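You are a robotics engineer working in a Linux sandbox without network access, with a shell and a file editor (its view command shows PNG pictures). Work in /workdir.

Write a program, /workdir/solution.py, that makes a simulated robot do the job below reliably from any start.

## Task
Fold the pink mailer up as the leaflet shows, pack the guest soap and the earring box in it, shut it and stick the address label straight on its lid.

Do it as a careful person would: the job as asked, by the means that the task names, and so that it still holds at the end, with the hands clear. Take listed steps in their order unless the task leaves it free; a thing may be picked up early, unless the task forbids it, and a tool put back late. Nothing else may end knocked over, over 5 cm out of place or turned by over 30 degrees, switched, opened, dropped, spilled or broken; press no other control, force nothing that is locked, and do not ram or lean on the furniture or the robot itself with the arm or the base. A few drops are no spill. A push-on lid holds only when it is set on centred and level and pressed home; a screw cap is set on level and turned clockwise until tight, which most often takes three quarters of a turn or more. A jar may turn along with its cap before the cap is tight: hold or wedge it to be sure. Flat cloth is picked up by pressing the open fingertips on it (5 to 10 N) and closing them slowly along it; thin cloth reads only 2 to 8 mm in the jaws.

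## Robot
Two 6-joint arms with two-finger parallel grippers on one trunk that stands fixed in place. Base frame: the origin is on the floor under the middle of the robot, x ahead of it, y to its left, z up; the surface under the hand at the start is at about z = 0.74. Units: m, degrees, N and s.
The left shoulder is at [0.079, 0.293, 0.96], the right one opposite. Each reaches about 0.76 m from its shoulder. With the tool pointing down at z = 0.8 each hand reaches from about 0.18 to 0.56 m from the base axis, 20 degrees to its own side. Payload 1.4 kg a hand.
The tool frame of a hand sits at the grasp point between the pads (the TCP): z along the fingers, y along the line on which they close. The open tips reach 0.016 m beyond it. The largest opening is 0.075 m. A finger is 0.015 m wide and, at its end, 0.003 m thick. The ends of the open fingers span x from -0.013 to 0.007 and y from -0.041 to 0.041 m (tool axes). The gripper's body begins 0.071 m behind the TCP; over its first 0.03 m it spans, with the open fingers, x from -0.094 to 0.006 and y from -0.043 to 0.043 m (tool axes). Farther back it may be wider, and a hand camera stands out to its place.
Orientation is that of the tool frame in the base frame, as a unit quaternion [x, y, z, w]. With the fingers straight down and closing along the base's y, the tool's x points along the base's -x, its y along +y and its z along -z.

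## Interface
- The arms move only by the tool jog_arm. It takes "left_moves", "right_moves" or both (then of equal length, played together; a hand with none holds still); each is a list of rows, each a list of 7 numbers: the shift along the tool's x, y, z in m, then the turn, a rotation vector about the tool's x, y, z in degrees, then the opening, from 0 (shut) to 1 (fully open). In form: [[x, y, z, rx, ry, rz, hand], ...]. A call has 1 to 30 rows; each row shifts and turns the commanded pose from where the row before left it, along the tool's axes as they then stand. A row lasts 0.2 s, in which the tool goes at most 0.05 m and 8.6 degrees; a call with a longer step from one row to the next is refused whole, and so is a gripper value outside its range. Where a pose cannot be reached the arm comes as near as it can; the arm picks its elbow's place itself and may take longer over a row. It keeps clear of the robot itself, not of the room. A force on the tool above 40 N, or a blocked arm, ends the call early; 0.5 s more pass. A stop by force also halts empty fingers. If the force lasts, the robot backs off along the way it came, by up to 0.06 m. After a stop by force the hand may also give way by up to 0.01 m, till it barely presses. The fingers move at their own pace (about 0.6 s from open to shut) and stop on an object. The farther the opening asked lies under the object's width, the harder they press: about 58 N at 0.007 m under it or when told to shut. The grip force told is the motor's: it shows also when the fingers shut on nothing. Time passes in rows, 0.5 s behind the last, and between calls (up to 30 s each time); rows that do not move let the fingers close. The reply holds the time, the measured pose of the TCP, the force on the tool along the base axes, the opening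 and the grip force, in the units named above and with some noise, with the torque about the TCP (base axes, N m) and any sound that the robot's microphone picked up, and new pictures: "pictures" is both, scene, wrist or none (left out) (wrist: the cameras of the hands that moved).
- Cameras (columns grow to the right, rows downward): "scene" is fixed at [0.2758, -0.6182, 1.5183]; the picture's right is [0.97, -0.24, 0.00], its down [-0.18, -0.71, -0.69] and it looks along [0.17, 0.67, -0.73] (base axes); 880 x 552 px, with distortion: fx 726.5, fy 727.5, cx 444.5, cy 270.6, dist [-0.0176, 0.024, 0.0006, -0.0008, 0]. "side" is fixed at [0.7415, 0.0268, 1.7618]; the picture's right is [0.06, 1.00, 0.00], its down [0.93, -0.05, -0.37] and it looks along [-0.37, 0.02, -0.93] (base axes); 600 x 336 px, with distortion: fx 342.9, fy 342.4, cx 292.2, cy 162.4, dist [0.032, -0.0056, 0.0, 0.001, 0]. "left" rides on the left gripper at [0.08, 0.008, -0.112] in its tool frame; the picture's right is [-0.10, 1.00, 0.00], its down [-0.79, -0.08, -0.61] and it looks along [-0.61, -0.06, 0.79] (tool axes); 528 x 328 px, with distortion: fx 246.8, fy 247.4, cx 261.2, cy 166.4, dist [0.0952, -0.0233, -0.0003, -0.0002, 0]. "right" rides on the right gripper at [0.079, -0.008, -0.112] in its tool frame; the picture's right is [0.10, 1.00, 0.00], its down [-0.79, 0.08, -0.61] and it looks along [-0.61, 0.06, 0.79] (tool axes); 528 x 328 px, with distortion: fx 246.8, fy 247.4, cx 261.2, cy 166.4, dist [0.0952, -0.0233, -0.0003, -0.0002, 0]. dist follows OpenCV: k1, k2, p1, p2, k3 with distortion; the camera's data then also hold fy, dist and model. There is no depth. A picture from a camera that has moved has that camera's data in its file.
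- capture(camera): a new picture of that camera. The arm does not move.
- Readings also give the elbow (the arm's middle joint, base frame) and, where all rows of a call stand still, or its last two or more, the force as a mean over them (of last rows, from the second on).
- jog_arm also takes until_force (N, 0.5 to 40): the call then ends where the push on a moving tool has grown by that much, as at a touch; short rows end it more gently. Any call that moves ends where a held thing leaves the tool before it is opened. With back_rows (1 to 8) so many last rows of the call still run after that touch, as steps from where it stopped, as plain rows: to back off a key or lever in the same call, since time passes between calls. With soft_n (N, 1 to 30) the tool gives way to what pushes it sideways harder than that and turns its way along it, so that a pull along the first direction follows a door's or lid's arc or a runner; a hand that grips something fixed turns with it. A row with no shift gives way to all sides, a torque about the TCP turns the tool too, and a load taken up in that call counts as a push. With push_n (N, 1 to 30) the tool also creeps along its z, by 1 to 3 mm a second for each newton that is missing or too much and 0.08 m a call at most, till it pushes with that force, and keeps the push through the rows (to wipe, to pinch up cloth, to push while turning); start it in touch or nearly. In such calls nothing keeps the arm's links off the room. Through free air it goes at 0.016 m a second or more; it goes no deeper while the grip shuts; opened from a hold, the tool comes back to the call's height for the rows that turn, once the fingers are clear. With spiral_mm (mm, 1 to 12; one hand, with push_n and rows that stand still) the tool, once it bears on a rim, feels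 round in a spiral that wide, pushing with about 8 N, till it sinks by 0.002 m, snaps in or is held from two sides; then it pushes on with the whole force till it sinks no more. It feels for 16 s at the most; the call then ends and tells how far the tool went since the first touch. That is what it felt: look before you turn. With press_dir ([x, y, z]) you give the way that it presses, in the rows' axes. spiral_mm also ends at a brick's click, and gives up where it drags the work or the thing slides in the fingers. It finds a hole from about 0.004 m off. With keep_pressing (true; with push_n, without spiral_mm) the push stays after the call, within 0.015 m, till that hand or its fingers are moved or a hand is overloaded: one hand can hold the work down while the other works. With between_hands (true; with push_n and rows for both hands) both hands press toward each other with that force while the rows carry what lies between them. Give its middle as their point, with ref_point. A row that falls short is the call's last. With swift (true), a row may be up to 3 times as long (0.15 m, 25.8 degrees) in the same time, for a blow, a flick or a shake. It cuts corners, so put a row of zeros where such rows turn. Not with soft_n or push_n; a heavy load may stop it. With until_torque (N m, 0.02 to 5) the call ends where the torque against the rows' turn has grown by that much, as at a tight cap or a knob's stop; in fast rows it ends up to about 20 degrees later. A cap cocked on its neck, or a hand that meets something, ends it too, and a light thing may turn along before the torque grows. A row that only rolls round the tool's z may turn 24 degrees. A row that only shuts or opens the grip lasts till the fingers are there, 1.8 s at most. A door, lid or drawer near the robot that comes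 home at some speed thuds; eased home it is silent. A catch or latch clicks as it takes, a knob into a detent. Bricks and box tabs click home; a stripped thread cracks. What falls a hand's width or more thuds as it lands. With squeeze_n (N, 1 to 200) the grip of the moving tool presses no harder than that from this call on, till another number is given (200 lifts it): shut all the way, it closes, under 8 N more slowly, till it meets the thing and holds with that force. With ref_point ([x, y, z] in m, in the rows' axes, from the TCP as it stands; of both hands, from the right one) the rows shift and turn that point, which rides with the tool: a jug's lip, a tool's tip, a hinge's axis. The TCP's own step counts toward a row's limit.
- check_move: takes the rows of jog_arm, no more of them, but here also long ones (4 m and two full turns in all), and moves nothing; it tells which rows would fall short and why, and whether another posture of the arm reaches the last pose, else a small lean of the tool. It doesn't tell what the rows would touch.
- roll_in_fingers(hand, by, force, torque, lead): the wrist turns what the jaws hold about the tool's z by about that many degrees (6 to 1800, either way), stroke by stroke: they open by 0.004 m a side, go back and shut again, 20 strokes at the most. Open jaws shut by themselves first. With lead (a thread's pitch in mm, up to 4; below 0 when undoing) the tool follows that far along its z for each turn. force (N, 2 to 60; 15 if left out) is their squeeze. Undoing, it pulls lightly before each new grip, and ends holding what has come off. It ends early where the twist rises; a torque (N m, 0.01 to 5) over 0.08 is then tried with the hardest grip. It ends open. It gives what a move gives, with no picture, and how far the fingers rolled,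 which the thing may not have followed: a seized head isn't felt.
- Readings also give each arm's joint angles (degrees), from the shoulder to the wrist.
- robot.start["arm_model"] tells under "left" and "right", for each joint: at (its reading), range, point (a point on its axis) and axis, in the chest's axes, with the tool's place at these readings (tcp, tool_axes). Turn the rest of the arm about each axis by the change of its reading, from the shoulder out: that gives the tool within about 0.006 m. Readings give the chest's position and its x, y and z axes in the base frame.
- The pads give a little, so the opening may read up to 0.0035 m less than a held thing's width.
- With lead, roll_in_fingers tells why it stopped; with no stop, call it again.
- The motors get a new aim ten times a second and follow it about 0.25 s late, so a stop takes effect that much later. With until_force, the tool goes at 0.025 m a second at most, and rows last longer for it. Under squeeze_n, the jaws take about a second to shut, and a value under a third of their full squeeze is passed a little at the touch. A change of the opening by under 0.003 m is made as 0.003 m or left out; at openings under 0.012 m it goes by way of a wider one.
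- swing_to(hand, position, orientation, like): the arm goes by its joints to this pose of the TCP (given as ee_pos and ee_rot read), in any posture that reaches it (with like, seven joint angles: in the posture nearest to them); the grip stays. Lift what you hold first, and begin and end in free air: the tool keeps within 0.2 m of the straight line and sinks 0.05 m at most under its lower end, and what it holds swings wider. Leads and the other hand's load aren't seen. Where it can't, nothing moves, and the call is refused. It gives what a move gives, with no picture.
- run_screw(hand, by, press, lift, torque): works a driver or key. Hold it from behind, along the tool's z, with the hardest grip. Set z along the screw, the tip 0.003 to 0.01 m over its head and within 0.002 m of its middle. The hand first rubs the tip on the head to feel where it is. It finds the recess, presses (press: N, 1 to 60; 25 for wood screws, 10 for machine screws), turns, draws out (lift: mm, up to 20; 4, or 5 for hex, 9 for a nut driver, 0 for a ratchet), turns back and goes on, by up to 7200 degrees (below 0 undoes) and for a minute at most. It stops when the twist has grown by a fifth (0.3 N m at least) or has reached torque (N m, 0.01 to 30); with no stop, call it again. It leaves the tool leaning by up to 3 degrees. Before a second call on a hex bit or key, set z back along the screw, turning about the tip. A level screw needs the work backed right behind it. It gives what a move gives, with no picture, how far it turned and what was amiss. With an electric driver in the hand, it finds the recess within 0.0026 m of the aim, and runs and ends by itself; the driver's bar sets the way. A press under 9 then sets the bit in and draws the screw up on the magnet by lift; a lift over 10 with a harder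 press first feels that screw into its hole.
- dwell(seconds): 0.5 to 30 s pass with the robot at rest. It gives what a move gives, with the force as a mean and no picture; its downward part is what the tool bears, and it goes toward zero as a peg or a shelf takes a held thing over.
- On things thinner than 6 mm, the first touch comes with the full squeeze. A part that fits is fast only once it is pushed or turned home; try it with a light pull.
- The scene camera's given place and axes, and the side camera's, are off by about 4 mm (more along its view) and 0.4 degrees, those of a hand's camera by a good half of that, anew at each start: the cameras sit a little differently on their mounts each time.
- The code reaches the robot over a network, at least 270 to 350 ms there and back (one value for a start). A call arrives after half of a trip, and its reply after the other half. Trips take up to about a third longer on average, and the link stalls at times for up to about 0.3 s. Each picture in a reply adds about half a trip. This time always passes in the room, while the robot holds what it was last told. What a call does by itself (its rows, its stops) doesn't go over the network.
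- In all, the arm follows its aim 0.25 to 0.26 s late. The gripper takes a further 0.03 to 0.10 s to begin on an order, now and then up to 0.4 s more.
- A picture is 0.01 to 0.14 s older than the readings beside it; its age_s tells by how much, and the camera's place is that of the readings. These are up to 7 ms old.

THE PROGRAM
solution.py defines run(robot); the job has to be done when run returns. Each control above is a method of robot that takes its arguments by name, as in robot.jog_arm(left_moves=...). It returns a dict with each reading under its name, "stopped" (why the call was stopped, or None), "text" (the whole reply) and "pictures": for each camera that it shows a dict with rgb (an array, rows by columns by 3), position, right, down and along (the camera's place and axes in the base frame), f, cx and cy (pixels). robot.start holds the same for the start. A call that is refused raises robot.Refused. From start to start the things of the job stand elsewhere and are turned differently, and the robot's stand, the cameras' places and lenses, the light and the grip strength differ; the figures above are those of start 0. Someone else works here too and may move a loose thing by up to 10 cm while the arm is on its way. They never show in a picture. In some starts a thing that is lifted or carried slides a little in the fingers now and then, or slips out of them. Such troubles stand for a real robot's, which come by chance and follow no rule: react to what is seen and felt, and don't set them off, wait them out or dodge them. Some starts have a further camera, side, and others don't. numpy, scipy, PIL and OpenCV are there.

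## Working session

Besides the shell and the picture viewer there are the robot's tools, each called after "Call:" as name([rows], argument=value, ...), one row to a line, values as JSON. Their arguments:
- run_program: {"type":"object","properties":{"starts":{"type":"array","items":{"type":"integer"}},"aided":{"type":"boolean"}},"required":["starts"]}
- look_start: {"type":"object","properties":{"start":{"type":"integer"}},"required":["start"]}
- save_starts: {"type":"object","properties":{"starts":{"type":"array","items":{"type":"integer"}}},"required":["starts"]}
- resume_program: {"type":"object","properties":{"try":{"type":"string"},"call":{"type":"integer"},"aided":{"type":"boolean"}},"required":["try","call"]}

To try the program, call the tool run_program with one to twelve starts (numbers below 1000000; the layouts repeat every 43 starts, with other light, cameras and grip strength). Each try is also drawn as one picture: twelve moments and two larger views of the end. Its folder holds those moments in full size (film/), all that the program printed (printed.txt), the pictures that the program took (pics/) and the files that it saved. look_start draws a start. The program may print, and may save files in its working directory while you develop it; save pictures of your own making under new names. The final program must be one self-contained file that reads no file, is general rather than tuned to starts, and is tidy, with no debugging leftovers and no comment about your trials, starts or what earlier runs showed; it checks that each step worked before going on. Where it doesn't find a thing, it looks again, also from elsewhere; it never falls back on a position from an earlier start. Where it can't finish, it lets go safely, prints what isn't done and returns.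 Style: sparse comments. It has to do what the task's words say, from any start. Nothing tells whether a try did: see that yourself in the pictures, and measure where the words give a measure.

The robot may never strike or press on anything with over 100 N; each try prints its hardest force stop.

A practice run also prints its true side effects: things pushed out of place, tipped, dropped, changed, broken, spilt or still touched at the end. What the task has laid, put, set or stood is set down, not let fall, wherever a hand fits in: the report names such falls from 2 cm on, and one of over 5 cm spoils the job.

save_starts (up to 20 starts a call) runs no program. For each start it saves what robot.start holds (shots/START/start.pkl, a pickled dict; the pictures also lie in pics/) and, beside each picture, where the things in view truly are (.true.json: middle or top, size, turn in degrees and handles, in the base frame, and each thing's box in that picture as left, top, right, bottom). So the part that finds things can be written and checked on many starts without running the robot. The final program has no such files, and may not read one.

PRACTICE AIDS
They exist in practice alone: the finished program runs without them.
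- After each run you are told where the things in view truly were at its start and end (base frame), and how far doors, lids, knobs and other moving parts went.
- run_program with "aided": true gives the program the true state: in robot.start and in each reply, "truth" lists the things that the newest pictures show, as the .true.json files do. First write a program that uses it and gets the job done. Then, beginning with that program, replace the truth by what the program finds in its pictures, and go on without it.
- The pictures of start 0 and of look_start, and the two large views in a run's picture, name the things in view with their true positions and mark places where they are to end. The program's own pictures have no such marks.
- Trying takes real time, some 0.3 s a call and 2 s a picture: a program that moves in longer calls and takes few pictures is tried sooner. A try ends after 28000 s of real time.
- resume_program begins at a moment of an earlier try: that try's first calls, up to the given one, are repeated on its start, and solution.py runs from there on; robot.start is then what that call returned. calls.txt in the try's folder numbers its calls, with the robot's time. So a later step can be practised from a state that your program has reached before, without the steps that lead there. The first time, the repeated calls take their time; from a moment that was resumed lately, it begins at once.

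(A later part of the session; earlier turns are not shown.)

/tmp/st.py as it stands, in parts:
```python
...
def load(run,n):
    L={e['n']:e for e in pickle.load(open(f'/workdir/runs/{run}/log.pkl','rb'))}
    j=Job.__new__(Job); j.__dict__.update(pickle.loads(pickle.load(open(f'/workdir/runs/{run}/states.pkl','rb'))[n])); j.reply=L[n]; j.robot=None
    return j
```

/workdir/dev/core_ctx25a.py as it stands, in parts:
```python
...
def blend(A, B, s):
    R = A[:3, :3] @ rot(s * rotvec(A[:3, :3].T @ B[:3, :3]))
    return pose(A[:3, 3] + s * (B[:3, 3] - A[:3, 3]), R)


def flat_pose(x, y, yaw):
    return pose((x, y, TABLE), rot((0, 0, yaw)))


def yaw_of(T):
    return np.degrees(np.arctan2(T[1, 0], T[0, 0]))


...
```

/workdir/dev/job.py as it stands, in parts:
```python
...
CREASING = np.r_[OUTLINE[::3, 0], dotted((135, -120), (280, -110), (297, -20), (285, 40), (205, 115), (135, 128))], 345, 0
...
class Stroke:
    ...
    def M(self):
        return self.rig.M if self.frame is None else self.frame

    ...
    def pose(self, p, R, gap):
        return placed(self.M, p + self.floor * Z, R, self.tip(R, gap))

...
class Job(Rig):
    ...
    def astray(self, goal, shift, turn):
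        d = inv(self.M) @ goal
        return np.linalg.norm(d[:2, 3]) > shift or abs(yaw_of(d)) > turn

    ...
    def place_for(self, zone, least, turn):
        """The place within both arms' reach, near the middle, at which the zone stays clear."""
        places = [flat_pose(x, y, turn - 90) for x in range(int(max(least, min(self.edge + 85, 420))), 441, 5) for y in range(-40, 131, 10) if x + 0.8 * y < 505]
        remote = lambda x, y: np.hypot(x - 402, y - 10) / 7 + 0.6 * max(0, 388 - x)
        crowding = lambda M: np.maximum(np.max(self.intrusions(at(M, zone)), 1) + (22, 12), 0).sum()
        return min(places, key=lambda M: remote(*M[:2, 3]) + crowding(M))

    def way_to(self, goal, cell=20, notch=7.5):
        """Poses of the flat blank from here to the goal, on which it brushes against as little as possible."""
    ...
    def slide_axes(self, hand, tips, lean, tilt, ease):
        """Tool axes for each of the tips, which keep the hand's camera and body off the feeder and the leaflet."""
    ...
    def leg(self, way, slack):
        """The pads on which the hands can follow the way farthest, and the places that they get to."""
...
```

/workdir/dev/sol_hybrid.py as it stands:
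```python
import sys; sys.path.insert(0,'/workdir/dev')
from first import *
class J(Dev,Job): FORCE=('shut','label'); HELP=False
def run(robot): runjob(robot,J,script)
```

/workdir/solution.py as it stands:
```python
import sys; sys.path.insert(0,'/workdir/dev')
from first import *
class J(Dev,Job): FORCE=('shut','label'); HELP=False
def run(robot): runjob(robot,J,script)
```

```bash
cd /workdir; cat > /tmp/stress.py <<'E'
import sys,os; sys.path.insert(0,'/workdir/dev'); sys.path.insert(0,'/workdir')
from first import *
rng=np.random.default_rng(5)
for n in range(43):
    S=pickle.load(open(f'/tmp/d_start{n}/states.pkl','rb')); st=[pickle.loads(S[k]) for k in sorted(S)]; s0=[s for s in st if s.get('feeder') is not None][0]
    out=[]
    for t in range(3):
        j=Job.__new__(Job); j.__dict__.update(s0); j.work=j.place_for(*CREASING)
        d=rng.normal(0,1,3)*((12,12,4) if t<2 else (45,45,8)); j.M=flat_pose(max(j.M[0,3]+d[0],255),j.M[1,3]+d[1],yaw_of(j.M)+d[2]); M0=j.M; legs=''
        for k in range(12):
            if not j.astray(j.work,28,10): break
            way=j.way_to(j.work)[1:] or [j.work]
            for slack in (0,10,20,30):
                pads,part=j.leg(way,slack)
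                if len(part)>=min(len(way),2 if slack<20 else 1): break
            else: legs+=f' DEAD{j.M[:2,3]}{yaw_of(j.M):.0f}'; break
            try:
                for h,p in zip(HANDS,pads): j.slide_axes(h,[at(M,p) for M in (j.M,*part)],12,0,j.plumb)
            except Unreachable: legs+=f' UNREACH{slack}{j.M[:2,3]}{yaw_of(j.M):.0f}'; break
            legs+=f'{min(len(part),9)}'+"'"*(slack//10)+('n' if np.linalg.norm(pads[0]-pads[1])<270 else '')
            j.M=blend(j.M,part[-1],0.88)@flat_pose(*rng.normal(0,1,3)*(6,6,2))@pose(-TABLE*Z)
        out.append(legs)
    print(n,out,flush=True)
E
(OMP_NUM_THREADS=1 python3 /tmp/stress.py > /tmp/stress.txt 2>&1 &); cp dev/sol_hybrid.py solution.py
```

```text
(no output)
```

Call:
run_program(starts=[259,266,261,267,268,274,292,276,272,281,260,288], aided=true)

```text
start 259: the program ran to its end; ended at 771 s after 248 calls; force stops 1, the hardest at 40 N; side effects: none; picture: runs/066_start259/film.png
truly, at the start (base frame, m): pink mailer middle [0.285, -0.018, 0.741], turned -102.0 degrees; guest soap middle [0.574, 0.233, 0.749], turned 175.0 degrees; pink mailer inside top [0.289, -0.018, 0.743], turned -102.0 degrees; earring box middle [0.431, 0.361, 0.749], turned 165.0 degrees; address label middle [0.378, -0.335, 0.815], turned -123.0 degrees; pink mailer right back ear middle [0.341, -0.144, 0.741], turned to 0.0 degrees (shut 90.0, open 0.0); pink mailer right outer wall middle [0.26, -0.139, 0.741], turned to -0.0 degrees (shut 90.0, open 0.0); pink mailer right wall top middle [0.253, -0.172, 0.741], turned to -0.0 degrees (shut 90.0, open 0.0); pink mailer back wall middle [0.365, -0.034, 0.741], turned to -0.0 degrees (shut 90.0, open 0.0); pink mailer right inner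 wall middle [0.246, -0.204, 0.741], turned to -0.0 degrees (shut 90.0, open 0.0); pink mailer right front ear middle [0.183, -0.111, 0.741], turned to -0.0 degrees (shut 90.0, open 0.0); pink mailer right lid wing middle [0.423, -0.153, 0.741], turned to 0.0 degrees (shut 90.0, open 0.0); pink mailer left inner wall middle [0.323, 0.169, 0.741], turned to -0.0 degrees (shut 90.0, open 0.0); pink mailer left wall top middle [0.317, 0.137, 0.741], turned to -0.0 degrees (shut 90.0, open 0.0); pink mailer front wall middle [0.205, -0.001, 0.741], turned to 0.0 degrees (shut 90.0, open 0.0); pink mailer lid middle [0.444, -0.051, 0.741], turned to -0.0 degrees (shut 90.0, open 0.0)
truly, at the end (base frame, m): pink mailer middle [0.452, -0.015, 0.741], turned -77.0 degrees; guest soap middle [0.447, 0.024, 0.752], turned -167.0 degrees; pink mailer inside top [0.456, -0.014, 0.743], turned -77.0 degrees; earring box middle [0.458, -0.035, 0.752], turned -167.0 degrees; address label middle [0.457, -0.034, 0.802], turned -77.0 degrees; pink mailer left wall top middle [0.433, 0.073, 0.803], turned to 79.8 degrees (shut 90.0, open 0.0); pink mailer left outer wall middle [0.432, 0.077, 0.772], turned to 89.6 degrees (shut 90.0, open 0.0); pink mailer right wall top middle [0.472, -0.103, 0.802], turned to 93.8 degrees (shut 90.0, open 0.0); pink mailer left inner wall middle [0.434, 0.07, 0.774], turned to 99.4 degrees (shut 90.0, open 0.0); pink mailer left front ear middle [0.404, 0.067, 0.771], turned to 89.5 degrees (shut 90.0, open 0.0); pink mailer left lid wing middle [0.437, 0.061, 0.778], turned to 102.5 degrees (shut 90.0, open 0.0); pink mailer left back ear middle [0.46, 0.08, 0.77], turned to 89.5 degrees (shut 90.0, open 0.0); pink mailer right front ear middle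 [0.444, -0.109, 0.771], turned to 89.4 degrees (shut 90.0, open 0.0); pink mailer right outer wall middle [0.473, -0.106, 0.772], turned to 89.6 degrees (shut 90.0, open 0.0); pink mailer right lid wing middle [0.471, -0.089, 0.778], turned to 103.2 degrees (shut 90.0, open 0.0); pink mailer right inner wall middle [0.471, -0.099, 0.772], turned to 85.5 degrees (shut 90.0, open 0.0)
truly, parts that move: pink mailer right back ear turns from 90 (shut) to 0 (open) degrees: 0 at the start, 0 to 172 on the way, 89.5 at the end; pink mailer right outer wall turns from 90 (shut) to 0 (open) degrees: -0 at the start, -0 to 90.4 on the way, 89.6 at the end; pink mailer right wall top turns from 90 (shut) to 0 (open) degrees: -0 at the start, -0.1 to 99 on the way, 93.8 at the end; pink mailer back wall turns from 90 (shut) to 0 (open) degrees: -0 at the start, -0 to 91.3 on the way, 91.2 at the end; pink mailer right inner wall turns from 90 (shut) to 0 (open) degrees: -0 at the start, -0 to 110.4 on the way, 85.5 at the end; pink mailer right front ear turns from 90 (shut) to 0 (open) degrees: -0 at the start, -61.8 to 172 on the way, 89.4 at the end; pink mailer right lid wing turns from 90 (shut) to 0 (open) degrees: 0 at the start, -1.6 to 172 on the way, 103.2 at the end; pink mailer left inner wall turns from 90 (shut) to 0 (open) degrees: -0 at the start, -0 to 111 on the way, 99.4 at the end

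start 266: the program ran to its end; ended at 1115 s after 377 calls; force stops 0; side effects: none; picture: runs/066_start266/film.png
truly, at the start (base frame, m): pink mailer middle [0.346, -0.045, 0.741], turned 111.0 degrees; guest soap middle [0.435, 0.188, 0.749], turned 100.0 degrees; pink mailer inside top [0.342, -0.047, 0.743], turned 111.0 degrees; earring box middle [0.292, 0.264, 0.749], turned 130.0 degrees; address label middle [0.271, -0.424, 0.815], turned -118.0 degrees; pink mailer right inner wall middle [0.278, 0.133, 0.741], turned to -0.0 degrees (shut 90.0, open 0.0); pink mailer right wall top middle [0.29, 0.102, 0.741], turned to -0.0 degrees (shut 90.0, open 0.0); pink mailer right outer wall middle [0.302, 0.07, 0.741], turned to -0.0 degrees (shut 90.0, open 0.0); pink mailer right front ear middle [0.381, 0.088, 0.741], turned to -0.0 degrees (shut 90.0, open 0.0); pink mailer left back ear middle [0.311, -0.179, 0.741], turned to 0.0 degrees (shut 90.0, open 0.0); pink mailer back wall middle [0.269, -0.075, 0.741], turned to -0.0 degrees (shut 90.0, open 0.0); pink mailer left outer wall middle [0.39, -0.161, 0.741], turned to -0.0 degrees (shut 90.0, open 0.0); pink mailer right back ear middle [0.231, 0.031, 0.741], turned to 0.0 degrees (shut 90.0, open 0.0); pink mailer left lid wing middle [0.231, -0.201, 0.741], turned to 0.0 degrees (shut 90.0, open 0.0); pink mailer left wall top middle [0.402, -0.193, 0.741], turned to -0.0 degrees (shut 90.0, open 0.0); pink mailer lid middle [0.194, -0.103, 0.741], turned to -0.0 degrees (shut 90.0, open 0.0)
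truly, at the end (base frame, m): pink mailer middle [0.483, 0.003, 0.741], turned -54.0 degrees; guest soap middle [0.457, 0.031, 0.752], turned -143.0 degrees; pink mailer inside top [0.487, 0.005, 0.743], turned -54.0 degrees; earring box middle [0.498, -0.017, 0.752], turned -144.0 degrees; address label middle [0.485, -0.021, 0.801], turned -57.0 degrees; pink mailer left wall top middle [0.431, 0.076, 0.803], turned to 79.2 degrees (shut 90.0, open 0.0); pink mailer left outer wall middle [0.429, 0.079, 0.772], turned to 89.6 degrees (shut 90.0, open 0.0); pink mailer left inner wall middle [0.433, 0.073, 0.774], turned to 100.1 degrees (shut 90.0, open 0.0); pink mailer left lid wing middle [0.439, 0.066, 0.778], turned to 102.2 degrees (shut 90.0, open 0.0); pink mailer left front ear middle [0.407, 0.059, 0.771], turned to 89.5 degrees (shut 90.0, open 0.0); pink mailer right wall top middle [0.536, -0.07, 0.802], turned to 93.3 degrees (shut 90.0, open 0.0); pink mailer right front ear middle [0.512, -0.087, 0.771], turned to 89.5 degrees (shut 90.0, open 0.0); pink mailer front wall middle [0.441, -0.027, 0.772], turned to 89.3 degrees (shut 90.0, open 0.0); pink mailer tuck flap middle [0.444, -0.026, 0.771], turned to 88.1 degrees (shut 90.0, open 0.0); pink mailer right lid wing middle [0.529, -0.059, 0.778], turned to 103.1 degrees (shut 90.0, open 0.0); pink mailer right outer wall middle [0.538, -0.073, 0.772], turned to 89.6 degrees (shut 90.0, open 0.0)
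truly, parts that move: pink mailer right inner wall turns from 90 (shut) to 0 (open) degrees: -0 at the start, -0 to 110.3 on the way, 86 at the end; pink mailer right wall top turns from 90 (shut) to 0 (open) degrees: -0 at the start, -0 to 98.7 on the way, 93.3 at the end; pink mailer right outer wall turns from 90 (shut) to 0 (open) degrees: -0 at the start, -0 to 90.4 on the way, 89.6 at the end; pink mailer right front ear turns from 90 (shut) to 0 (open) degrees: -0 at the start, -69.8 to 172 on the way, 89.5 at the end; pink mailer left back ear turns from 90 (shut) to 0 (open) degrees: 0 at the start, 0 to 172 on the way, 89.5 at the end; pink mailer back wall turns from 90 (shut) to 0 (open) degrees: -0 at the start, -0 to 92.5 on the way, 91.2 at the end; pink mailer left outer wall turns from 90 (shut) to 0 (open) degrees: -0 at the start, -0 to 90.4 on the way, 89.6 at the end; pink mailer right back ear turns from 90 (shut) to 0 (open) degrees: 0 at the start, 0 to 172 on the way, 89.5 at the end

start 261: the program ran to its end; ended at 919 s after 291 calls; force stops 0; side effects: none; picture: runs/066_start261/film.png
truly, at the start (base frame, m): pink mailer middle [0.505, 0.099, 0.741], turned 38.0 degrees; guest soap middle [0.6, 0.377, 0.749], turned 169.0 degrees; pink mailer inside top [0.503, 0.102, 0.743], turned 38.0 degrees; earring box middle [0.363, 0.381, 0.749], turned -165.0 degrees; address label middle [0.454, -0.205, 0.815], turned -116.0 degrees; pink mailer tuck flap middle [0.359, 0.288, 0.741], turned to -0.0 degrees (shut 90.0, open 0.0); pink mailer lid middle [0.406, 0.227, 0.741], turned to -0.0 degrees (shut 90.0, open 0.0); pink mailer left lid wing middle [0.323, 0.163, 0.741], turned to 0.0 degrees (shut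 90.0, open 0.0); pink mailer left inner wall middle [0.355, -0.018, 0.741], turned to -0.0 degrees (shut 90.0, open 0.0); pink mailer right lid wing middle [0.488, 0.291, 0.741], turned to 0.0 degrees (shut 90.0, open 0.0); pink mailer back wall middle [0.455, 0.164, 0.741], turned to -0.0 degrees (shut 90.0, open 0.0); pink mailer left wall top middle [0.381, 0.002, 0.741], turned to -0.0 degrees (shut 90.0, open 0.0); pink mailer left back ear middle [0.367, 0.094, 0.741], turned to 0.0 degrees (shut 90.0, open 0.0); pink mailer left outer wall middle [0.408, 0.023, 0.741], turned to -0.0 degrees (shut 90.0, open 0.0); pink mailer right back ear middle [0.545, 0.232, 0.741], turned to 0.0 degrees (shut 90.0, open 0.0); pink mailer left front ear middle [0.466, -0.034, 0.741], turned to -0.0 degrees (shut 90.0, open 0.0)
truly, at the end (base frame, m): pink mailer middle [0.445, 0.106, 0.741], turned -91.0 degrees; guest soap middle [0.444, 0.14, 0.752], turned -179.0 degrees; pink mailer inside top [0.449, 0.106, 0.743], turned -91.0 degrees; address label middle [0.438, 0.083, 0.802], turned -92.0 degrees; pink mailer right wall top middle [0.443, 0.016, 0.802], turned to 94.1 degrees (shut 90.0, open 0.0); pink mailer left wall top middle [0.447, 0.196, 0.803], turned to 81.3 degrees (shut 90.0, open 0.0); pink mailer right front ear middle [0.413, 0.017, 0.771], turned to 89.5 degrees (shut 90.0, open 0.0); pink mailer left front ear middle [0.418, 0.197, 0.771], turned to 89.5 degrees (shut 90.0, open 0.0); pink mailer right outer wall middle [0.443, 0.013, 0.772], turned to 89.6 degrees (shut 90.0, open 0.0); pink mailer right inner wall middle [0.443, 0.02, 0.772], turned to 85.2 degrees (shut 90.0, open 0.0); pink mailer right lid wing middle [0.444, 0.029,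 0.778], turned to 103.1 degrees (shut 90.0, open 0.0); pink mailer left outer wall middle [0.447, 0.2, 0.772], turned to 89.6 degrees (shut 90.0, open 0.0); pink mailer left inner wall middle [0.447, 0.193, 0.774], turned to 98.0 degrees (shut 90.0, open 0.0); pink mailer left lid wing middle [0.448, 0.183, 0.778], turned to 102.0 degrees (shut 90.0, open 0.0); pink mailer right back ear middle [0.471, 0.015, 0.77], turned to 89.5 degrees (shut 90.0, open 0.0); pink mailer left back ear middle [0.475, 0.196, 0.77], turned to 89.5 degrees (shut 90.0, open 0.0)
truly, parts that move: pink mailer tuck flap turns from 90 (shut) to 0 (open) degrees: -0 at the start, -0 to 118.8 on the way, 88.1 at the end; pink mailer lid turns from 90 (shut) to 0 (open) degrees: -0 at the start, -1.6 to 91.5 on the way, 91.5 at the end; pink mailer left lid wing turns from 90 (shut) to 0 (open) degrees: 0 at the start, 0 to 172 on the way, 102 at the end; pink mailer left inner wall turns from 90 (shut) to 0 (open) degrees: -0 at the start, -0 to 111.2 on the way, 98 at the end; pink mailer right lid wing turns from 90 (shut) to 0 (open) degrees: 0 at the start, 0 to 172 on the way, 103.1 at the end; pink mailer back wall turns from 90 (shut) to 0 (open) degrees: -0 at the start, -0.1 to 92.5 on the way, 91.2 at the end; pink mailer left wall top turns from 90 (shut) to 0 (open) degrees: -0 at the start, -0 to 98.9 on the way, 81.3 at the end; pink mailer left back ear turns from 90 (shut) to 0 (open) degrees: 0 at the start, 0 to 172 on the way, 89.5 at the end

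start 267: the program ran to its end; ended at 827 s after 270 calls; force stops 0; side effects: none; picture: runs/066_start267/film.png
truly, at the start (base frame, m): pink mailer middle [0.521, -0.014, 0.741], turned 124.0 degrees; guest soap middle [0.468, 0.291, 0.749], turned 93.0 degrees; pink mailer inside top [0.518, -0.016, 0.743], turned 124.0 degrees; earring box middle [0.386, 0.201, 0.749], turned 34.0 degrees; address label middle [0.555, -0.334, 0.815], turned -77.0 degrees; pink mailer right inner wall middle [0.415, 0.145, 0.741], turned to -0.0 degrees (shut 90.0, open 0.0); pink mailer right wall top middle [0.433, 0.117, 0.741], turned to -0.0 degrees (shut 90.0, open 0.0); pink mailer tuck flap middle [0.322, -0.147, 0.741], turned to -0.0 degrees (shut 90.0, open 0.0); pink mailer lid middle [0.386, -0.104, 0.741], turned to -0.0 degrees (shut 90.0, open 0.0); pink mailer right outer wall middle [0.452, 0.089, 0.741], turned to -0.0 degrees (shut 90.0, open 0.0); pink mailer right lid wing middle [0.328, -0.018, 0.741], turned to 0.0 degrees (shut 90.0, open 0.0); pink mailer right back ear middle [0.392, 0.035, 0.741], turned to 0.0 degrees (shut 90.0, open 0.0); pink mailer right front ear middle [0.526, 0.124, 0.741], turned to -0.0 degrees (shut 90.0, open 0.0); pink mailer left lid wing middle [0.444, -0.191, 0.741], turned to 0.0 degrees (shut 90.0, open 0.0); pink mailer back wall middle [0.453, -0.06, 0.741], turned to -0.0 degrees (shut 90.0, open 0.0); pink mailer left back ear middle [0.517, -0.152, 0.741], turned to 0.0 degrees (shut 90.0, open 0.0)
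truly, at the end (base frame, m): pink mailer middle [0.431, 0.006, 0.741], turned -32.0 degrees; guest soap middle [0.401, 0.03, 0.752], turned -121.0 degrees; earring box middle [0.454, -0.001, 0.752], turned 148.0 degrees; address label middle [0.448, -0.005, 0.802], turned -32.0 degrees; pink mailer left wall top middle [0.355, 0.053, 0.803], turned to 80.7 degrees (shut 90.0, open 0.0); pink mailer left back ear middle [0.37, 0.077, 0.77], turned to 89.5 degrees (shut 90.0, open 0.0); pink mailer left outer wall middle [0.352, 0.055, 0.772], turned to 89.6 degrees (shut 90.0, open 0.0); pink mailer left lid wing middle [0.366, 0.048, 0.778], turned to 102.0 degrees (shut 90.0, open 0.0); pink mailer left inner wall middle [0.358, 0.051, 0.774], turned to 98.6 degrees (shut 90.0, open 0.0); pink mailer front wall middle [0.404, -0.038, 0.772], turned to 89.2 degrees (shut 90.0, open 0.0); pink mailer tuck flap middle [0.405, -0.036, 0.771], turned to 88.1 degrees (shut 90.0, open 0.0); pink mailer left front ear middle [0.339, 0.029, 0.771], turned to 89.5 degrees (shut 90.0, open 0.0); pink mailer back wall middle [0.458, 0.049, 0.772], turned to 91.2 degrees (shut 90.0, open 0.0); pink mailer lid middle [0.431, 0.006, 0.8], turned to 91.5 degrees (shut 90.0, open 0.0); pink mailer right front ear middle [0.492, -0.067, 0.771], turned to 89.8 degrees (shut 90.0, open 0.0); pink mailer right wall top middle [0.508, -0.042, 0.802], turned to 93.8 degrees (shut 90.0, open 0.0)
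truly, parts that move: pink mailer right inner wall turns from 90 (shut) to 0 (open) degrees: -0 at the start, -0 to 110.9 on the way, 85.5 at the end; pink mailer right wall top turns from 90 (shut) to 0 (open) degrees: -0 at the start, -0.1 to 98.8 on the way, 93.8 at the end; pink mailer tuck flap turns from 90 (shut) to 0 (open) degrees: -0 at the start, -0 to 117.6 on the way, 88.1 at the end; pink mailer lid turns from 90 (shut) to 0 (open) degrees: -0 at the start, -4.5 to 91.5 on the way, 91.5 at the end; pink mailer right outer wall turns from 90 (shut) to 0 (open) degrees: -0 at the start, -0 to 90.4 on the way, 89.6 at the end; pink mailer right lid wing turns from 90 (shut) to 0 (open) degrees: 0 at the start, -0.3 to 172 on the way, 103.2 at the end; pink mailer right back ear turns from 90 (shut) to 0 (open) degrees: 0 at the start, 0 to 172 on the way, 89.5 at the end; pink mailer right front ear turns from 90 (shut) to 0 (open) degrees: -0 at the start, -55.4 to 172 on the way, 89.8 at the end

start 268: the program ran to its end; ended at 727 s after 230 calls; force stops 0; side effects: none; picture: runs/066_start268/film.png
truly, at the start (base frame, m): pink mailer middle [0.408, -0.054, 0.741], turned -53.0 degrees; guest soap middle [0.553, 0.208, 0.749], turned -162.0 degrees; pink mailer inside top [0.412, -0.052, 0.743], turned -53.0 degrees; earring box middle [0.47, 0.346, 0.749], turned 92.0 degrees; address label middle [0.471, -0.454, 0.815], turned -63.0 degrees; pink mailer right front ear middle [0.411, -0.192, 0.741], turned to -0.0 degrees (shut 90.0, open 0.0); pink mailer front wall middle [0.343, -0.103, 0.741], turned to 0.0 degrees (shut 90.0, open 0.0); pink mailer right outer wall middle [0.483, -0.153, 0.741], turned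 to -0.0 degrees (shut 90.0, open 0.0); pink mailer left inner wall middle [0.294, 0.099, 0.741], turned to -0.0 degrees (shut 90.0, open 0.0); pink mailer left wall top middle [0.314, 0.072, 0.741], turned to -0.0 degrees (shut 90.0, open 0.0); pink mailer right wall top middle [0.503, -0.18, 0.741], turned to -0.0 degrees (shut 90.0, open 0.0); pink mailer left outer wall middle [0.334, 0.045, 0.741], turned to -0.0 degrees (shut 90.0, open 0.0); pink mailer left back ear middle [0.405, 0.084, 0.741], turned to 0.0 degrees (shut 90.0, open 0.0); pink mailer right inner wall middle [0.523, -0.207, 0.741], turned to -0.0 degrees (shut 90.0, open 0.0); pink mailer left front ear middle [0.276, -0.012, 0.741], turned to -0.0 degrees (shut 90.0, open 0.0); pink mailer right back ear middle [0.54, -0.096, 0.741], turned to 0.0 degrees (shut 90.0, open 0.0)
truly, at the end (base frame, m): pink mailer middle [0.415, 0.011, 0.741], turned -29.0 degrees; guest soap middle [0.385, 0.027, 0.752], turned -117.0 degrees; pink mailer inside top [0.417, 0.014, 0.743], turned -29.0 degrees; earring box middle [0.438, -0.003, 0.752], turned 151.0 degrees; address label middle [0.434, -0.002, 0.802], turned -29.0 degrees; pink mailer left wall top middle [0.337, 0.055, 0.803], turned to 81.0 degrees (shut 90.0, open 0.0); pink mailer left back ear middle [0.351, 0.079, 0.77], turned to 89.5 degrees (shut 90.0, open 0.0); pink mailer left lid wing middle [0.349, 0.05, 0.778], turned to 102.2 degrees (shut 90.0, open 0.0); pink mailer left outer wall middle [0.334, 0.056, 0.772], turned to 89.6 degrees (shut 90.0, open 0.0); pink mailer left inner wall middle [0.34, 0.053, 0.774], turned to 98.3 degrees (shut 90.0, open 0.0); pink mailer front wall middle [0.39, -0.035, 0.772], turned to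 89.2 degrees (shut 90.0, open 0.0); pink mailer tuck flap middle [0.392, -0.032, 0.771], turned to 88.1 degrees (shut 90.0, open 0.0); pink mailer left front ear middle [0.323, 0.029, 0.771], turned to 89.5 degrees (shut 90.0, open 0.0); pink mailer back wall middle [0.44, 0.055, 0.772], turned to 91.2 degrees (shut 90.0, open 0.0); pink mailer lid middle [0.416, 0.011, 0.8], turned to 91.5 degrees (shut 90.0, open 0.0); pink mailer right front ear middle [0.48, -0.059, 0.771], turned to 89.6 degrees (shut 90.0, open 0.0)
truly, parts that move: pink mailer right front ear turns from 90 (shut) to 0 (open) degrees: -0 at the start, -42.1 to 172 on the way, 89.6 at the end; pink mailer front wall turns from 90 (shut) to 0 (open) degrees: 0 at the start, 0 to 150.3 on the way, 89.2 at the end; pink mailer right outer wall turns from 90 (shut) to 0 (open) degrees: -0 at the start, -0 to 90.5 on the way, 89.6 at the end; pink mailer left inner wall turns from 90 (shut) to 0 (open) degrees: -0 at the start, -0 to 111.3 on the way, 98.3 at the end; pink mailer left wall top turns from 90 (shut) to 0 (open) degrees: -0 at the start, -0.1 to 96.5 on the way, 81 at the end; pink mailer right wall top turns from 90 (shut) to 0 (open) degrees: -0 at the start, -0.1 to 98.8 on the way, 93.6 at the end; pink mailer left outer wall turns from 90 (shut) to 0 (open) degrees: -0 at the start, -0 to 90.4 on the way, 89.6 at the end; pink mailer left back ear turns from 90 (shut) to 0 (open) degrees: 0 at the start, 0 to 172 on the way, 89.5 at the end

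start 274: the program ran to its end; ended at 1268 s after 409 calls; force stops 0; side effects: none; picture: runs/066_start274/film.png
truly, at the start (base frame, m): pink mailer middle [0.402, -0.146, 0.741], turned -65.0 degrees; guest soap middle [0.253, 0.086, 0.749], turned 37.0 degrees; pink mailer inside top [0.406, -0.144, 0.743], turned -65.0 degrees; earring box middle [0.35, 0.159, 0.749], turned -101.0 degrees; address label middle [0.356, -0.455, 0.815], turned -99.0 degrees; pink mailer left inner wall middle [0.321, 0.027, 0.741], turned to -0.0 degrees (shut 90.0, open 0.0); pink mailer left wall top middle [0.335, -0.003, 0.741], turned to -0.0 degrees (shut 90.0, open 0.0); pink mailer left outer wall middle [0.349, -0.033, 0.741], turned to -0.0 degrees (shut 90.0, open 0.0); pink mailer left front ear middle [0.281, -0.078, 0.741], turned to -0.0 degrees (shut 90.0, open 0.0); pink mailer left back ear middle [0.427, -0.009, 0.741], turned to 0.0 degrees (shut 90.0, open 0.0); pink mailer right front ear middle [0.378, -0.282, 0.741], turned to -0.0 degrees (shut 90.0, open 0.0); label feeder middle [0.406, -0.463, 0.777], turned -99.0 degrees; pink mailer front wall middle [0.329, -0.181, 0.741], turned to 0.0 degrees (shut 90.0, open 0.0); pink mailer right outer wall middle [0.455, -0.258, 0.741], turned to -0.0 degrees (shut 90.0, open 0.0); pink mailer right wall top middle [0.47, -0.288, 0.741], turned to -0.0 degrees (shut 90.0, open 0.0); pink mailer left lid wing middle [0.504, 0.018, 0.741], turned to 0.0 degrees (shut 90.0, open 0.0)
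truly, at the end (base frame, m): pink mailer middle [0.419, 0.003, 0.741], turned -40.0 degrees; guest soap middle [0.39, 0.028, 0.752], turned -129.0 degrees; pink mailer inside top [0.421, 0.006, 0.743], turned -40.0 degrees; address label middle [0.356, -0.455, 0.815], turned -99.0 degrees; pink mailer left wall top middle [0.35, 0.061, 0.803], turned to 75.2 degrees (shut 90.0, open 0.0); pink mailer left back ear middle [0.368, 0.082, 0.77], turned to 89.5 degrees (shut 90.0, open 0.0); pink mailer left outer wall middle [0.347, 0.063, 0.772], turned to 89.7 degrees (shut 90.0, open 0.0); pink mailer left inner wall middle [0.353, 0.058, 0.775], turned to 103.9 degrees (shut 90.0, open 0.0); pink mailer left lid wing middle [0.361, 0.053, 0.778], turned to 102.3 degrees (shut 90.0, open 0.0); pink mailer left front ear middle [0.331, 0.038, 0.771], turned to 89.7 degrees (shut 90.0, open 0.0); pink mailer front wall middle [0.385, -0.037, 0.772], turned to 89.3 degrees (shut 90.0, open 0.0); pink mailer tuck flap middle [0.387, -0.035, 0.771], turned to 88.1 degrees (shut 90.0, open 0.0); pink mailer right wall top middle [0.488, -0.055, 0.802], turned to 93.7 degrees (shut 90.0, open 0.0); pink mailer right front ear middle [0.469, -0.078, 0.771], turned to 89.7 degrees (shut 90.0, open 0.0); pink mailer lid middle [0.419, 0.003, 0.8], turned to 91.5 degrees (shut 90.0, open 0.0); pink mailer back wall middle [0.452, 0.042, 0.772], turned to 91.2 degrees (shut 90.0, open 0.0)
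truly, parts that move: pink mailer left inner wall turns from 90 (shut) to 0 (open) degrees: -0 at the start, -0 to 111.5 on the way, 103.9 at the end; pink mailer left wall top turns from 90 (shut) to 0 (open) degrees: -0 at the start, -0 to 80.4 on the way, 75.2 at the end; pink mailer left outer wall turns from 90 (shut) to 0 (open) degrees: -0 at the start, -0 to 90.4 on the way, 89.7 at the end; pink mailer left front ear turns from 90 (shut) to 0 (open) degrees: -0 at the start, -64.7 to 172 on the way, 89.7 at the end; pink mailer left back ear turns from 90 (shut) to 0 (open) degrees: 0 at the start, 0 to 172 on the way, 89.5 at the end; pink mailer right front ear turns from 90 (shut) to 0 (open) degrees: -0 at the start, -64.7 to 172 on the way, 89.7 at the end; pink mailer front wall turns from 90 (shut) to 0 (open) degrees: 0 at the start, 0 to 156.8 on the way, 89.3 at the end; pink mailer right outer wall turns from 90 (shut) to 0 (open) degrees: -0 at the start, -0 to 90.4 on the way, 89.6 at the end

start 292: the program ran to its end; ended at 1023 s after 321 calls; force stops 0; side effects: none; picture: runs/066_start292/film.png
truly, at the start (base frame, m): pink mailer middle [0.402, -0.063, 0.741], turned 66.0 degrees; guest soap middle [0.458, 0.283, 0.749], turned 144.0 degrees; pink mailer inside top [0.399, -0.061, 0.743], turned 66.0 degrees; earring box middle [0.566, 0.23, 0.749], turned -142.0 degrees; address label middle [0.377, -0.353, 0.815], turned -105.0 degrees; pink mailer right lid wing middle [0.297, 0.099, 0.741], turned to 0.0 degrees (shut 90.0, open 0.0); pink mailer right back ear middle [0.375, 0.073, 0.741], turned to 0.0 degrees (shut 90.0, open 0.0); pink mailer lid middle [0.254, 0.004, 0.741], turned to -0.0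 degrees (shut 90.0, open 0.0); pink mailer left back ear middle [0.283, -0.132, 0.741], turned to 0.0 degrees (shut 90.0, open 0.0); pink mailer back wall middle [0.328, -0.029, 0.741], turned to -0.0 degrees (shut 90.0, open 0.0); pink mailer left outer wall middle [0.351, -0.176, 0.741], turned to -0.0 degrees (shut 90.0, open 0.0); pink mailer left wall top middle [0.337, -0.206, 0.741], turned to -0.0 degrees (shut 90.0, open 0.0); pink mailer right outer wall middle [0.454, 0.05, 0.741], turned to -0.0 degrees (shut 90.0, open 0.0); pink mailer right wall top middle [0.468, 0.081, 0.741], turned to -0.0 degrees (shut 90.0, open 0.0); pink mailer left inner wall middle [0.324, -0.236, 0.741], turned to -0.0 degrees (shut 90.0, open 0.0); pink mailer tuck flap middle [0.185, 0.036, 0.741], turned to -0.0 degrees (shut 90.0, open 0.0)
truly, at the end (base frame, m): pink mailer middle [0.427, 0.0, 0.741], turned -58.0 degrees; guest soap middle [0.409, 0.032, 0.752], turned -148.0 degrees; earring box middle [0.441, -0.022, 0.752], turned -58.0 degrees; address label middle [0.441, -0.016, 0.802], turned -59.0 degrees; pink mailer left wall top middle [0.379, 0.077, 0.803], turned to 83.0 degrees (shut 90.0, open 0.0); pink mailer left outer wall middle [0.378, 0.079, 0.772], turned to 89.6 degrees (shut 90.0, open 0.0); pink mailer left back ear middle [0.404, 0.091, 0.77], turned to 89.5 degrees (shut 90.0, open 0.0); pink mailer left inner wall middle [0.381, 0.073, 0.774], turned to 96.2 degrees (shut 90.0, open 0.0); pink mailer left lid wing middle [0.387, 0.066, 0.778], turned to 102.1 degrees (shut 90.0, open 0.0); pink mailer left front ear middle [0.355, 0.061, 0.771], turned to 89.6 degrees (shut 90.0, open 0.0); pink mailer right wall top middle [0.474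, -0.077, 0.802], turned to 93.5 degrees (shut 90.0, open 0.0); pink mailer right lid wing middle [0.468, -0.065, 0.778], turned to 103.0 degrees (shut 90.0, open 0.0); pink mailer front wall middle [0.383, -0.027, 0.772], turned to 89.3 degrees (shut 90.0, open 0.0); pink mailer right outer wall middle [0.476, -0.08, 0.772], turned to 89.6 degrees (shut 90.0, open 0.0); pink mailer right inner wall middle [0.472, -0.074, 0.772], turned to 85.8 degrees (shut 90.0, open 0.0); pink mailer tuck flap middle [0.385, -0.026, 0.771], turned to 88.1 degrees (shut 90.0, open 0.0)
truly, parts that move: pink mailer right lid wing turns from 90 (shut) to 0 (open) degrees: 0 at the start, -0.8 to 172 on the way, 103 at the end; pink mailer right back ear turns from 90 (shut) to 0 (open) degrees: 0 at the start, 0 to 172 on the way, 89.5 at the end; pink mailer lid turns from 90 (shut) to 0 (open) degrees: -0 at the start, -4.1 to 91.5 on the way, 91.5 at the end; pink mailer left back ear turns from 90 (shut) to 0 (open) degrees: 0 at the start, 0 to 172 on the way, 89.5 at the end; pink mailer back wall turns from 90 (shut) to 0 (open) degrees: -0 at the start, -0 to 92.8 on the way, 91.2 at the end; pink mailer left outer wall turns from 90 (shut) to 0 (open) degrees: -0 at the start, -0 to 90.4 on the way, 89.6 at the end; pink mailer left wall top turns from 90 (shut) to 0 (open) degrees: -0 at the start, -0 to 99.1 on the way, 83 at the end; pink mailer right outer wall turns from 90 (shut) to 0 (open) degrees: -0 at the start, -0 to 90.4 on the way, 89.6 at the end

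start 276: the program ran to its end; ended at 991 s after 313 calls; force stops 0; side effects: none; picture: runs/066_start276/film.png
truly, at the start (base frame, m): pink mailer middle [0.361, -0.016, 0.741], turned -96.0 degrees; guest soap middle [0.591, 0.206, 0.749], turned 6.0 degrees; pink mailer inside top [0.365, -0.017, 0.743], turned -96.0 degrees; earring box middle [0.331, 0.255, 0.749], turned -107.0 degrees; address label middle [0.414, -0.447, 0.815], turned -123.0 degrees; pink mailer right inner wall middle [0.341, -0.206, 0.741], turned to -0.0 degrees (shut 90.0, open 0.0); pink mailer right wall top middle [0.344, -0.173, 0.741], turned to -0.0 degrees (shut 90.0, open 0.0); pink mailer left inner wall middle [0.381, 0.174, 0.741], turned to -0.0 degrees (shut 90.0, open 0.0); pink mailer left wall top middle [0.378, 0.141, 0.741], turned to -0.0 degrees (shut 90.0, open 0.0); pink mailer right outer wall middle [0.348, -0.14, 0.741], turned to -0.0 degrees (shut 90.0, open 0.0); pink mailer left outer wall middle [0.374, 0.107, 0.741], turned to -0.0 degrees (shut 90.0, open 0.0); pink mailer left front ear middle [0.293, 0.104, 0.741], turned to -0.0 degrees (shut 90.0, open 0.0); pink mailer right back ear middle [0.429, -0.137, 0.741], turned to 0.0 degrees (shut 90.0, open 0.0); pink mailer right front ear middle [0.269, -0.12, 0.741], turned to -0.0 degrees (shut 90.0, open 0.0); pink mailer left back ear middle [0.453, 0.087, 0.741], turned to 0.0 degrees (shut 90.0, open 0.0); pink mailer right lid wing middle [0.512, -0.137, 0.741], turned to 0.0 degrees (shut 90.0, open 0.0)
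truly, at the end (base frame, m): pink mailer middle [0.455, 0.014, 0.741], turned -88.0 degrees; guest soap middle [0.446, 0.046, 0.752], turned 2.0 degrees; pink mailer inside top [0.459, 0.014, 0.743], turned -88.0 degrees; earring box middle [0.448, -0.014, 0.752], turned -90.0 degrees; address label middle [0.465, -0.008, 0.803], turned -86.0 degrees; pink mailer right wall top middle [0.458, -0.076, 0.802], turned to 93.1 degrees (shut 90.0, open 0.0); pink mailer left wall top middle [0.452, 0.104, 0.803], turned to 82.5 degrees (shut 90.0, open 0.0); pink mailer right front ear middle [0.428, -0.077, 0.771], turned to 89.6 degrees (shut 90.0, open 0.0); pink mailer left front ear middle [0.423, 0.103, 0.771], turned to 89.5 degrees (shut 90.0, open 0.0); pink mailer right outer wall middle [0.458, -0.079, 0.772], turned to 89.6 degrees (shut 90.0, open 0.0); pink mailer right inner wall middle [0.458, -0.072, 0.772], turned to 86.2 degrees (shut 90.0, open 0.0); pink mailer right lid wing middle [0.459, -0.063, 0.778], turned to 103.1 degrees (shut 90.0, open 0.0); pink mailer left outer wall middle [0.452, 0.108, 0.772], turned to 89.6 degrees (shut 90.0, open 0.0); pink mailer left inner wall middle [0.452, 0.1, 0.774], turned to 96.8 degrees (shut 90.0, open 0.0); pink mailer left lid wing middle [0.454, 0.091, 0.778], turned to 102.3 degrees (shut 90.0, open 0.0); pink mailer right back ear middle [0.486, -0.075, 0.77], turned to 89.5 degrees (shut 90.0, open 0.0)
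truly, parts that move: pink mailer right inner wall turns from 90 (shut) to 0 (open) degrees: -0 at the start, -0 to 110.1 on the way, 86.2 at the end; pink mailer right wall top turns from 90 (shut) to 0 (open) degrees: -0 at the start, -0.1 to 99 on the way, 93.1 at the end; pink mailer left inner wall turns from 90 (shut) to 0 (open) degrees: -0 at the start, -0 to 111.4 on the way, 96.8 at the end; pink mailer left wall top turns from 90 (shut) to 0 (open) degrees: -0 at the start, -0.1 to 98.5 on the way, 82.5 at the end; pink mailer right outer wall turns from 90 (shut) to 0 (open) degrees: -0 at the start, -0 to 90.5 on the way, 89.6 at the end; pink mailer left outer wall turns from 90 (shut) to 0 (open) degrees: -0 at the start, -0 to 90.4 on the way, 89.6 at the end; pink mailer left front ear turns from 90 (shut) to 0 (open) degrees: -0 at the start, -29.9 to 172 on the way, 89.5 at the end; pink mailer right back ear turns from 90 (shut) to 0 (open) degrees: 0 at the start, 0 to 172 on the way, 89.5 at the end

start 272: the program ran to its end; ended at 781 s after 246 calls; force stops 0; side effects: none; picture: runs/066_start272/film.png
truly, at the start (base frame, m): pink mailer middle [0.297, -0.007, 0.741], turned -126.0 degrees; guest soap middle [0.485, 0.228, 0.749], turned -101.0 degrees; pink mailer inside top [0.3, -0.009, 0.743], turned -126.0 degrees; earring box middle [0.32, 0.229, 0.749], turned 180.0 degrees; address label middle [0.365, -0.405, 0.815], turned -56.0 degrees; pink mailer right back ear middle [0.295, -0.145, 0.741], turned to 0.0 degrees (shut 90.0, open 0.0); pink mailer left front ear middle [0.299, 0.131, 0.741], turned to -0.0 degrees (shut 90.0, open 0.0); pink mailer right lid wing middle [0.366, -0.187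, 0.741], turned to 0.0 degrees (shut 90.0, open 0.0); pink mailer right outer wall middle [0.223, -0.107, 0.741], turned to -0.0 degrees (shut 90.0, open 0.0); pink mailer back wall middle [0.363, -0.056, 0.741], turned to -0.0 degrees (shut 90.0, open 0.0); pink mailer left outer wall middle [0.37, 0.093, 0.741], turned to -0.0 degrees (shut 90.0, open 0.0); pink mailer left wall top middle [0.39, 0.12, 0.741], turned to -0.0 degrees (shut 90.0, open 0.0); pink mailer right wall top middle [0.203, -0.134, 0.741], turned to -0.0 degrees (shut 90.0, open 0.0); pink mailer lid middle [0.428, -0.103, 0.741], turned to -0.0 degrees (shut 90.0, open 0.0); pink mailer left inner wall middle [0.41, 0.147, 0.741], turned to -0.0 degrees (shut 90.0, open 0.0); pink mailer right inner wall middle [0.184, -0.161, 0.741], turned to -0.0 degrees (shut 90.0, open 0.0)
truly, at the end (base frame, m): pink mailer middle [0.422, 0.009, 0.741], turned -39.0 degrees; pink mailer inside top [0.425, 0.012, 0.743], turned -39.0 degrees; earring box middle [0.441, -0.012, 0.752], turned -130.0 degrees; address label middle [0.439, -0.003, 0.802], turned -39.0 degrees; pink mailer left wall top middle [0.352, 0.066, 0.803], turned to 80.4 degrees (shut 90.0, open 0.0); pink mailer left back ear middle [0.37, 0.088, 0.77], turned to 89.5 degrees (shut 90.0, open 0.0); pink mailer left outer wall middle [0.35, 0.068, 0.772], turned to 89.6 degrees (shut 90.0, open 0.0); pink mailer left lid wing middle [0.363, 0.059, 0.778], turned to 102.2 degrees (shut 90.0, open 0.0); pink mailer left inner wall middle [0.355, 0.063, 0.774], turned to 98.8 degrees (shut 90.0, open 0.0); pink mailer front wall middle [0.389, -0.031, 0.772], turned to 89.2 degrees (shut 90.0, open 0.0); pink mailer tuck flap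 middle [0.391, -0.029, 0.771], turned to 88.1 degrees (shut 90.0, open 0.0); pink mailer left front ear middle [0.334, 0.043, 0.771], turned to 89.6 degrees (shut 90.0, open 0.0); pink mailer right front ear middle [0.473, -0.071, 0.771], turned to 89.6 degrees (shut 90.0, open 0.0); pink mailer right wall top middle [0.492, -0.048, 0.802], turned to 93.3 degrees (shut 90.0, open 0.0); pink mailer lid middle [0.422, 0.009, 0.8], turned to 91.5 degrees (shut 90.0, open 0.0); pink mailer back wall middle [0.454, 0.048, 0.772], turned to 91.2 degrees (shut 90.0, open 0.0)
truly, parts that move: pink mailer right back ear turns from 90 (shut) to 0 (open) degrees: 0 at the start, 0 to 172 on the way, 89.5 at the end; pink mailer left front ear turns from 90 (shut) to 0 (open) degrees: -0 at the start, -39.1 to 172 on the way, 89.6 at the end; pink mailer right lid wing turns from 90 (shut) to 0 (open) degrees: 0 at the start, -1.2 to 172 on the way, 103.1 at the end; pink mailer right outer wall turns from 90 (shut) to 0 (open) degrees: -0 at the start, -0 to 90.5 on the way, 89.6 at the end; pink mailer back wall turns from 90 (shut) to 0 (open) degrees: -0 at the start, -0 to 92.8 on the way, 91.2 at the end; pink mailer left outer wall turns from 90 (shut) to 0 (open) degrees: -0 at the start, -0 to 90.4 on the way, 89.6 at the end; pink mailer left wall top turns from 90 (shut) to 0 (open) degrees: -0 at the start, -0.1 to 96.4 on the way, 80.4 at the end; pink mailer right wall top turns from 90 (shut) to 0 (open) degrees: -0 at the start, -0 to 98.8 on the way, 93.3 at the end

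start 281: the program ran to its end; ended at 754 s after 241 calls; force stops 0; side effects: none; picture: runs/066_start281/film.png
truly, at the start (base frame, m): pink mailer middle [0.394, 0.061, 0.741], turned 21.0 degrees; guest soap middle [0.36, 0.441, 0.749], turned 79.0 degrees; pink mailer inside top [0.393, 0.065, 0.743], turned 21.0 degrees; earring box middle [0.266, 0.471, 0.749], turned -45.0 degrees; address label middle [0.511, -0.209, 0.815], turned -68.0 degrees; pink mailer tuck flap middle [0.307, 0.284, 0.741], turned to -0.0 degrees (shut 90.0, open 0.0); pink mailer lid middle [0.335, 0.213, 0.741], turned to -0.0 degrees (shut 90.0, open 0.0); pink mailer left lid wing middle [0.238, 0.175, 0.741], turned to 0.0 degrees (shut 90.0, open 0.0); pink mailer right lid wing middle [0.432, 0.251, 0.741], turned to 0.0 degrees (shut 90.0, open 0.0); pink mailer back wall middle [0.364, 0.138, 0.741], turned to -0.0 degrees (shut 90.0, open 0.0); pink mailer left back ear middle [0.26, 0.095, 0.741], turned to 0.0 degrees (shut 90.0, open 0.0); pink mailer right back ear middle [0.47, 0.177, 0.741], turned to 0.0 degrees (shut 90.0, open 0.0); pink mailer left outer wall middle [0.279, 0.016, 0.741], turned to -0.0 degrees (shut 90.0, open 0.0); pink mailer right outer wall middle [0.51, 0.107, 0.741], turned to -0.0 degrees (shut 90.0, open 0.0); pink mailer left wall top middle [0.247, 0.004, 0.741], turned to -0.0 degrees (shut 90.0, open 0.0); pink mailer right wall top middle [0.541, 0.119, 0.741], turned to -0.0 degrees (shut 90.0, open 0.0)
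truly, at the end (base frame, m): pink mailer middle [0.414, 0.007, 0.741], turned -42.0 degrees; guest soap middle [0.386, 0.028, 0.752], turned 50.0 degrees; pink mailer inside top [0.417, 0.01, 0.743], turned -42.0 degrees; earring box middle [0.436, -0.011, 0.752], turned -130.0 degrees; address label middle [0.426, -0.006, 0.802], turned -42.0 degrees; pink mailer left wall top middle [0.347, 0.067, 0.803], turned to 81.0 degrees (shut 90.0, open 0.0); pink mailer left back ear middle [0.365, 0.088, 0.77], turned to 89.5 degrees (shut 90.0, open 0.0); pink mailer left outer wall middle [0.344, 0.069, 0.772], turned to 89.6 degrees (shut 90.0, open 0.0); pink mailer left lid wing middle [0.357, 0.059, 0.778], turned to 102.1 degrees (shut 90.0, open 0.0); pink mailer left inner wall middle [0.349, 0.064, 0.774], turned to 98.3 degrees (shut 90.0, open 0.0); pink mailer left front ear middle [0.327, 0.044, 0.771], turned to 89.7 degrees (shut 90.0, open 0.0); pink mailer front wall middle [0.38, -0.032, 0.772], turned to 89.2 degrees (shut 90.0, open 0.0); pink mailer tuck flap middle [0.382, -0.03, 0.771], turned to 88.1 degrees (shut 90.0, open 0.0); pink mailer right wall top middle [0.482, -0.053, 0.802], turned to 93.3 degrees (shut 90.0, open 0.0); pink mailer right front ear middle [0.462, -0.075, 0.771], turned to 89.6 degrees (shut 90.0, open 0.0); pink mailer lid middle [0.414, 0.007, 0.8], turned to 91.5 degrees (shut 90.0, open 0.0)
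truly, parts that move: pink mailer tuck flap turns from 90 (shut) to 0 (open) degrees: -0 at the start, -0 to 119.9 on the way, 88.1 at the end; pink mailer lid turns from 90 (shut) to 0 (open) degrees: -0 at the start, -4.4 to 91.5 on the way, 91.5 at the end; pink mailer left lid wing turns from 90 (shut) to 0 (open) degrees: 0 at the start, 0 to 172 on the way, 102.1 at the end; pink mailer right lid wing turns from 90 (shut) to 0 (open) degrees: 0 at the start, -0.7 to 172 on the way, 103.1 at the end; pink mailer back wall turns from 90 (shut) to 0 (open) degrees: -0 at the start, -0 to 92.7 on the way, 91.2 at the end; pink mailer left back ear turns from 90 (shut) to 0 (open) degrees: 0 at the start, 0 to 172 on the way, 89.5 at the end; pink mailer right back ear turns from 90 (shut) to 0 (open) degrees: 0 at the start, 0 to 172 on the way, 89.5 at the end; pink mailer left outer wall turns from 90 (shut) to 0 (open) degrees: -0 at the start, -0 to 90.4 on the way, 89.6 at the end

start 260: the program ran to its end; ended at 760 s after 244 calls; force stops 1, the hardest at 40 N; side effects: none; picture: runs/066_start260/film.png
truly, at the start (base frame, m): pink mailer middle [0.342, 0.098, 0.741], turned -135.0 degrees; guest soap middle [0.487, 0.348, 0.749], turned 20.0 degrees; pink mailer inside top [0.345, 0.095, 0.743], turned -135.0 degrees; earring box middle [0.309, 0.302, 0.749], turned -20.0 degrees; address label middle [0.377, -0.407, 0.815], turned -60.0 degrees; pink mailer right back ear middle [0.32, -0.039, 0.741], turned to 0.0 degrees (shut 90.0, open 0.0); pink mailer right wall top middle [0.231, -0.015, 0.741], turned to -0.0 degrees (shut 90.0, open 0.0); pink mailer right outer wall middle [0.255, 0.009, 0.741], turned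 to -0.0 degrees (shut 90.0, open 0.0); pink mailer right inner wall middle [0.208, -0.038, 0.741], turned to -0.0 degrees (shut 90.0, open 0.0); pink mailer right lid wing middle [0.384, -0.091, 0.741], turned to 0.0 degrees (shut 90.0, open 0.0); pink mailer right front ear middle [0.206, 0.074, 0.741], turned to -0.0 degrees (shut 90.0, open 0.0); pink mailer back wall middle [0.4, 0.04, 0.741], turned to -0.0 degrees (shut 90.0, open 0.0); pink mailer front wall middle [0.284, 0.155, 0.741], turned to 0.0 degrees (shut 90.0, open 0.0); pink mailer lid middle [0.457, -0.017, 0.741], turned to -0.0 degrees (shut 90.0, open 0.0); pink mailer left front ear middle [0.364, 0.234, 0.741], turned to -0.0 degrees (shut 90.0, open 0.0); pink mailer left outer wall middle [0.429, 0.186, 0.741], turned to -0.0 degrees (shut 90.0, open 0.0)
truly, at the end (base frame, m): pink mailer middle [0.417, 0.004, 0.741], turned -41.0 degrees; guest soap middle [0.388, 0.03, 0.752], turned 50.0 degrees; pink mailer inside top [0.42, 0.007, 0.743], turned -41.0 degrees; earring box middle [0.436, -0.012, 0.752], turned -42.0 degrees; address label middle [0.434, -0.009, 0.802], turned -41.0 degrees; pink mailer left wall top middle [0.349, 0.063, 0.803], turned to 82.2 degrees (shut 90.0, open 0.0); pink mailer left back ear middle [0.368, 0.085, 0.77], turned to 89.5 degrees (shut 90.0, open 0.0); pink mailer left outer wall middle [0.347, 0.065, 0.772], turned to 89.6 degrees (shut 90.0, open 0.0); pink mailer left lid wing middle [0.36, 0.056, 0.778], turned to 102.2 degrees (shut 90.0, open 0.0); pink mailer left inner wall middle [0.352, 0.061, 0.774], turned to 97.1 degrees (shut 90.0, open 0.0); pink mailer left front ear middle [0.33, 0.041, 0.771], turned to 89.5 degrees (shut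 90.0, open 0.0); pink mailer front wall middle [0.383, -0.035, 0.772], turned to 89.3 degrees (shut 90.0, open 0.0); pink mailer tuck flap middle [0.385, -0.033, 0.771], turned to 88.1 degrees (shut 90.0, open 0.0); pink mailer right front ear middle [0.466, -0.077, 0.771], turned to 89.5 degrees (shut 90.0, open 0.0); pink mailer right wall top middle [0.486, -0.055, 0.802], turned to 93.5 degrees (shut 90.0, open 0.0); pink mailer lid middle [0.418, 0.005, 0.8], turned to 91.5 degrees (shut 90.0, open 0.0)
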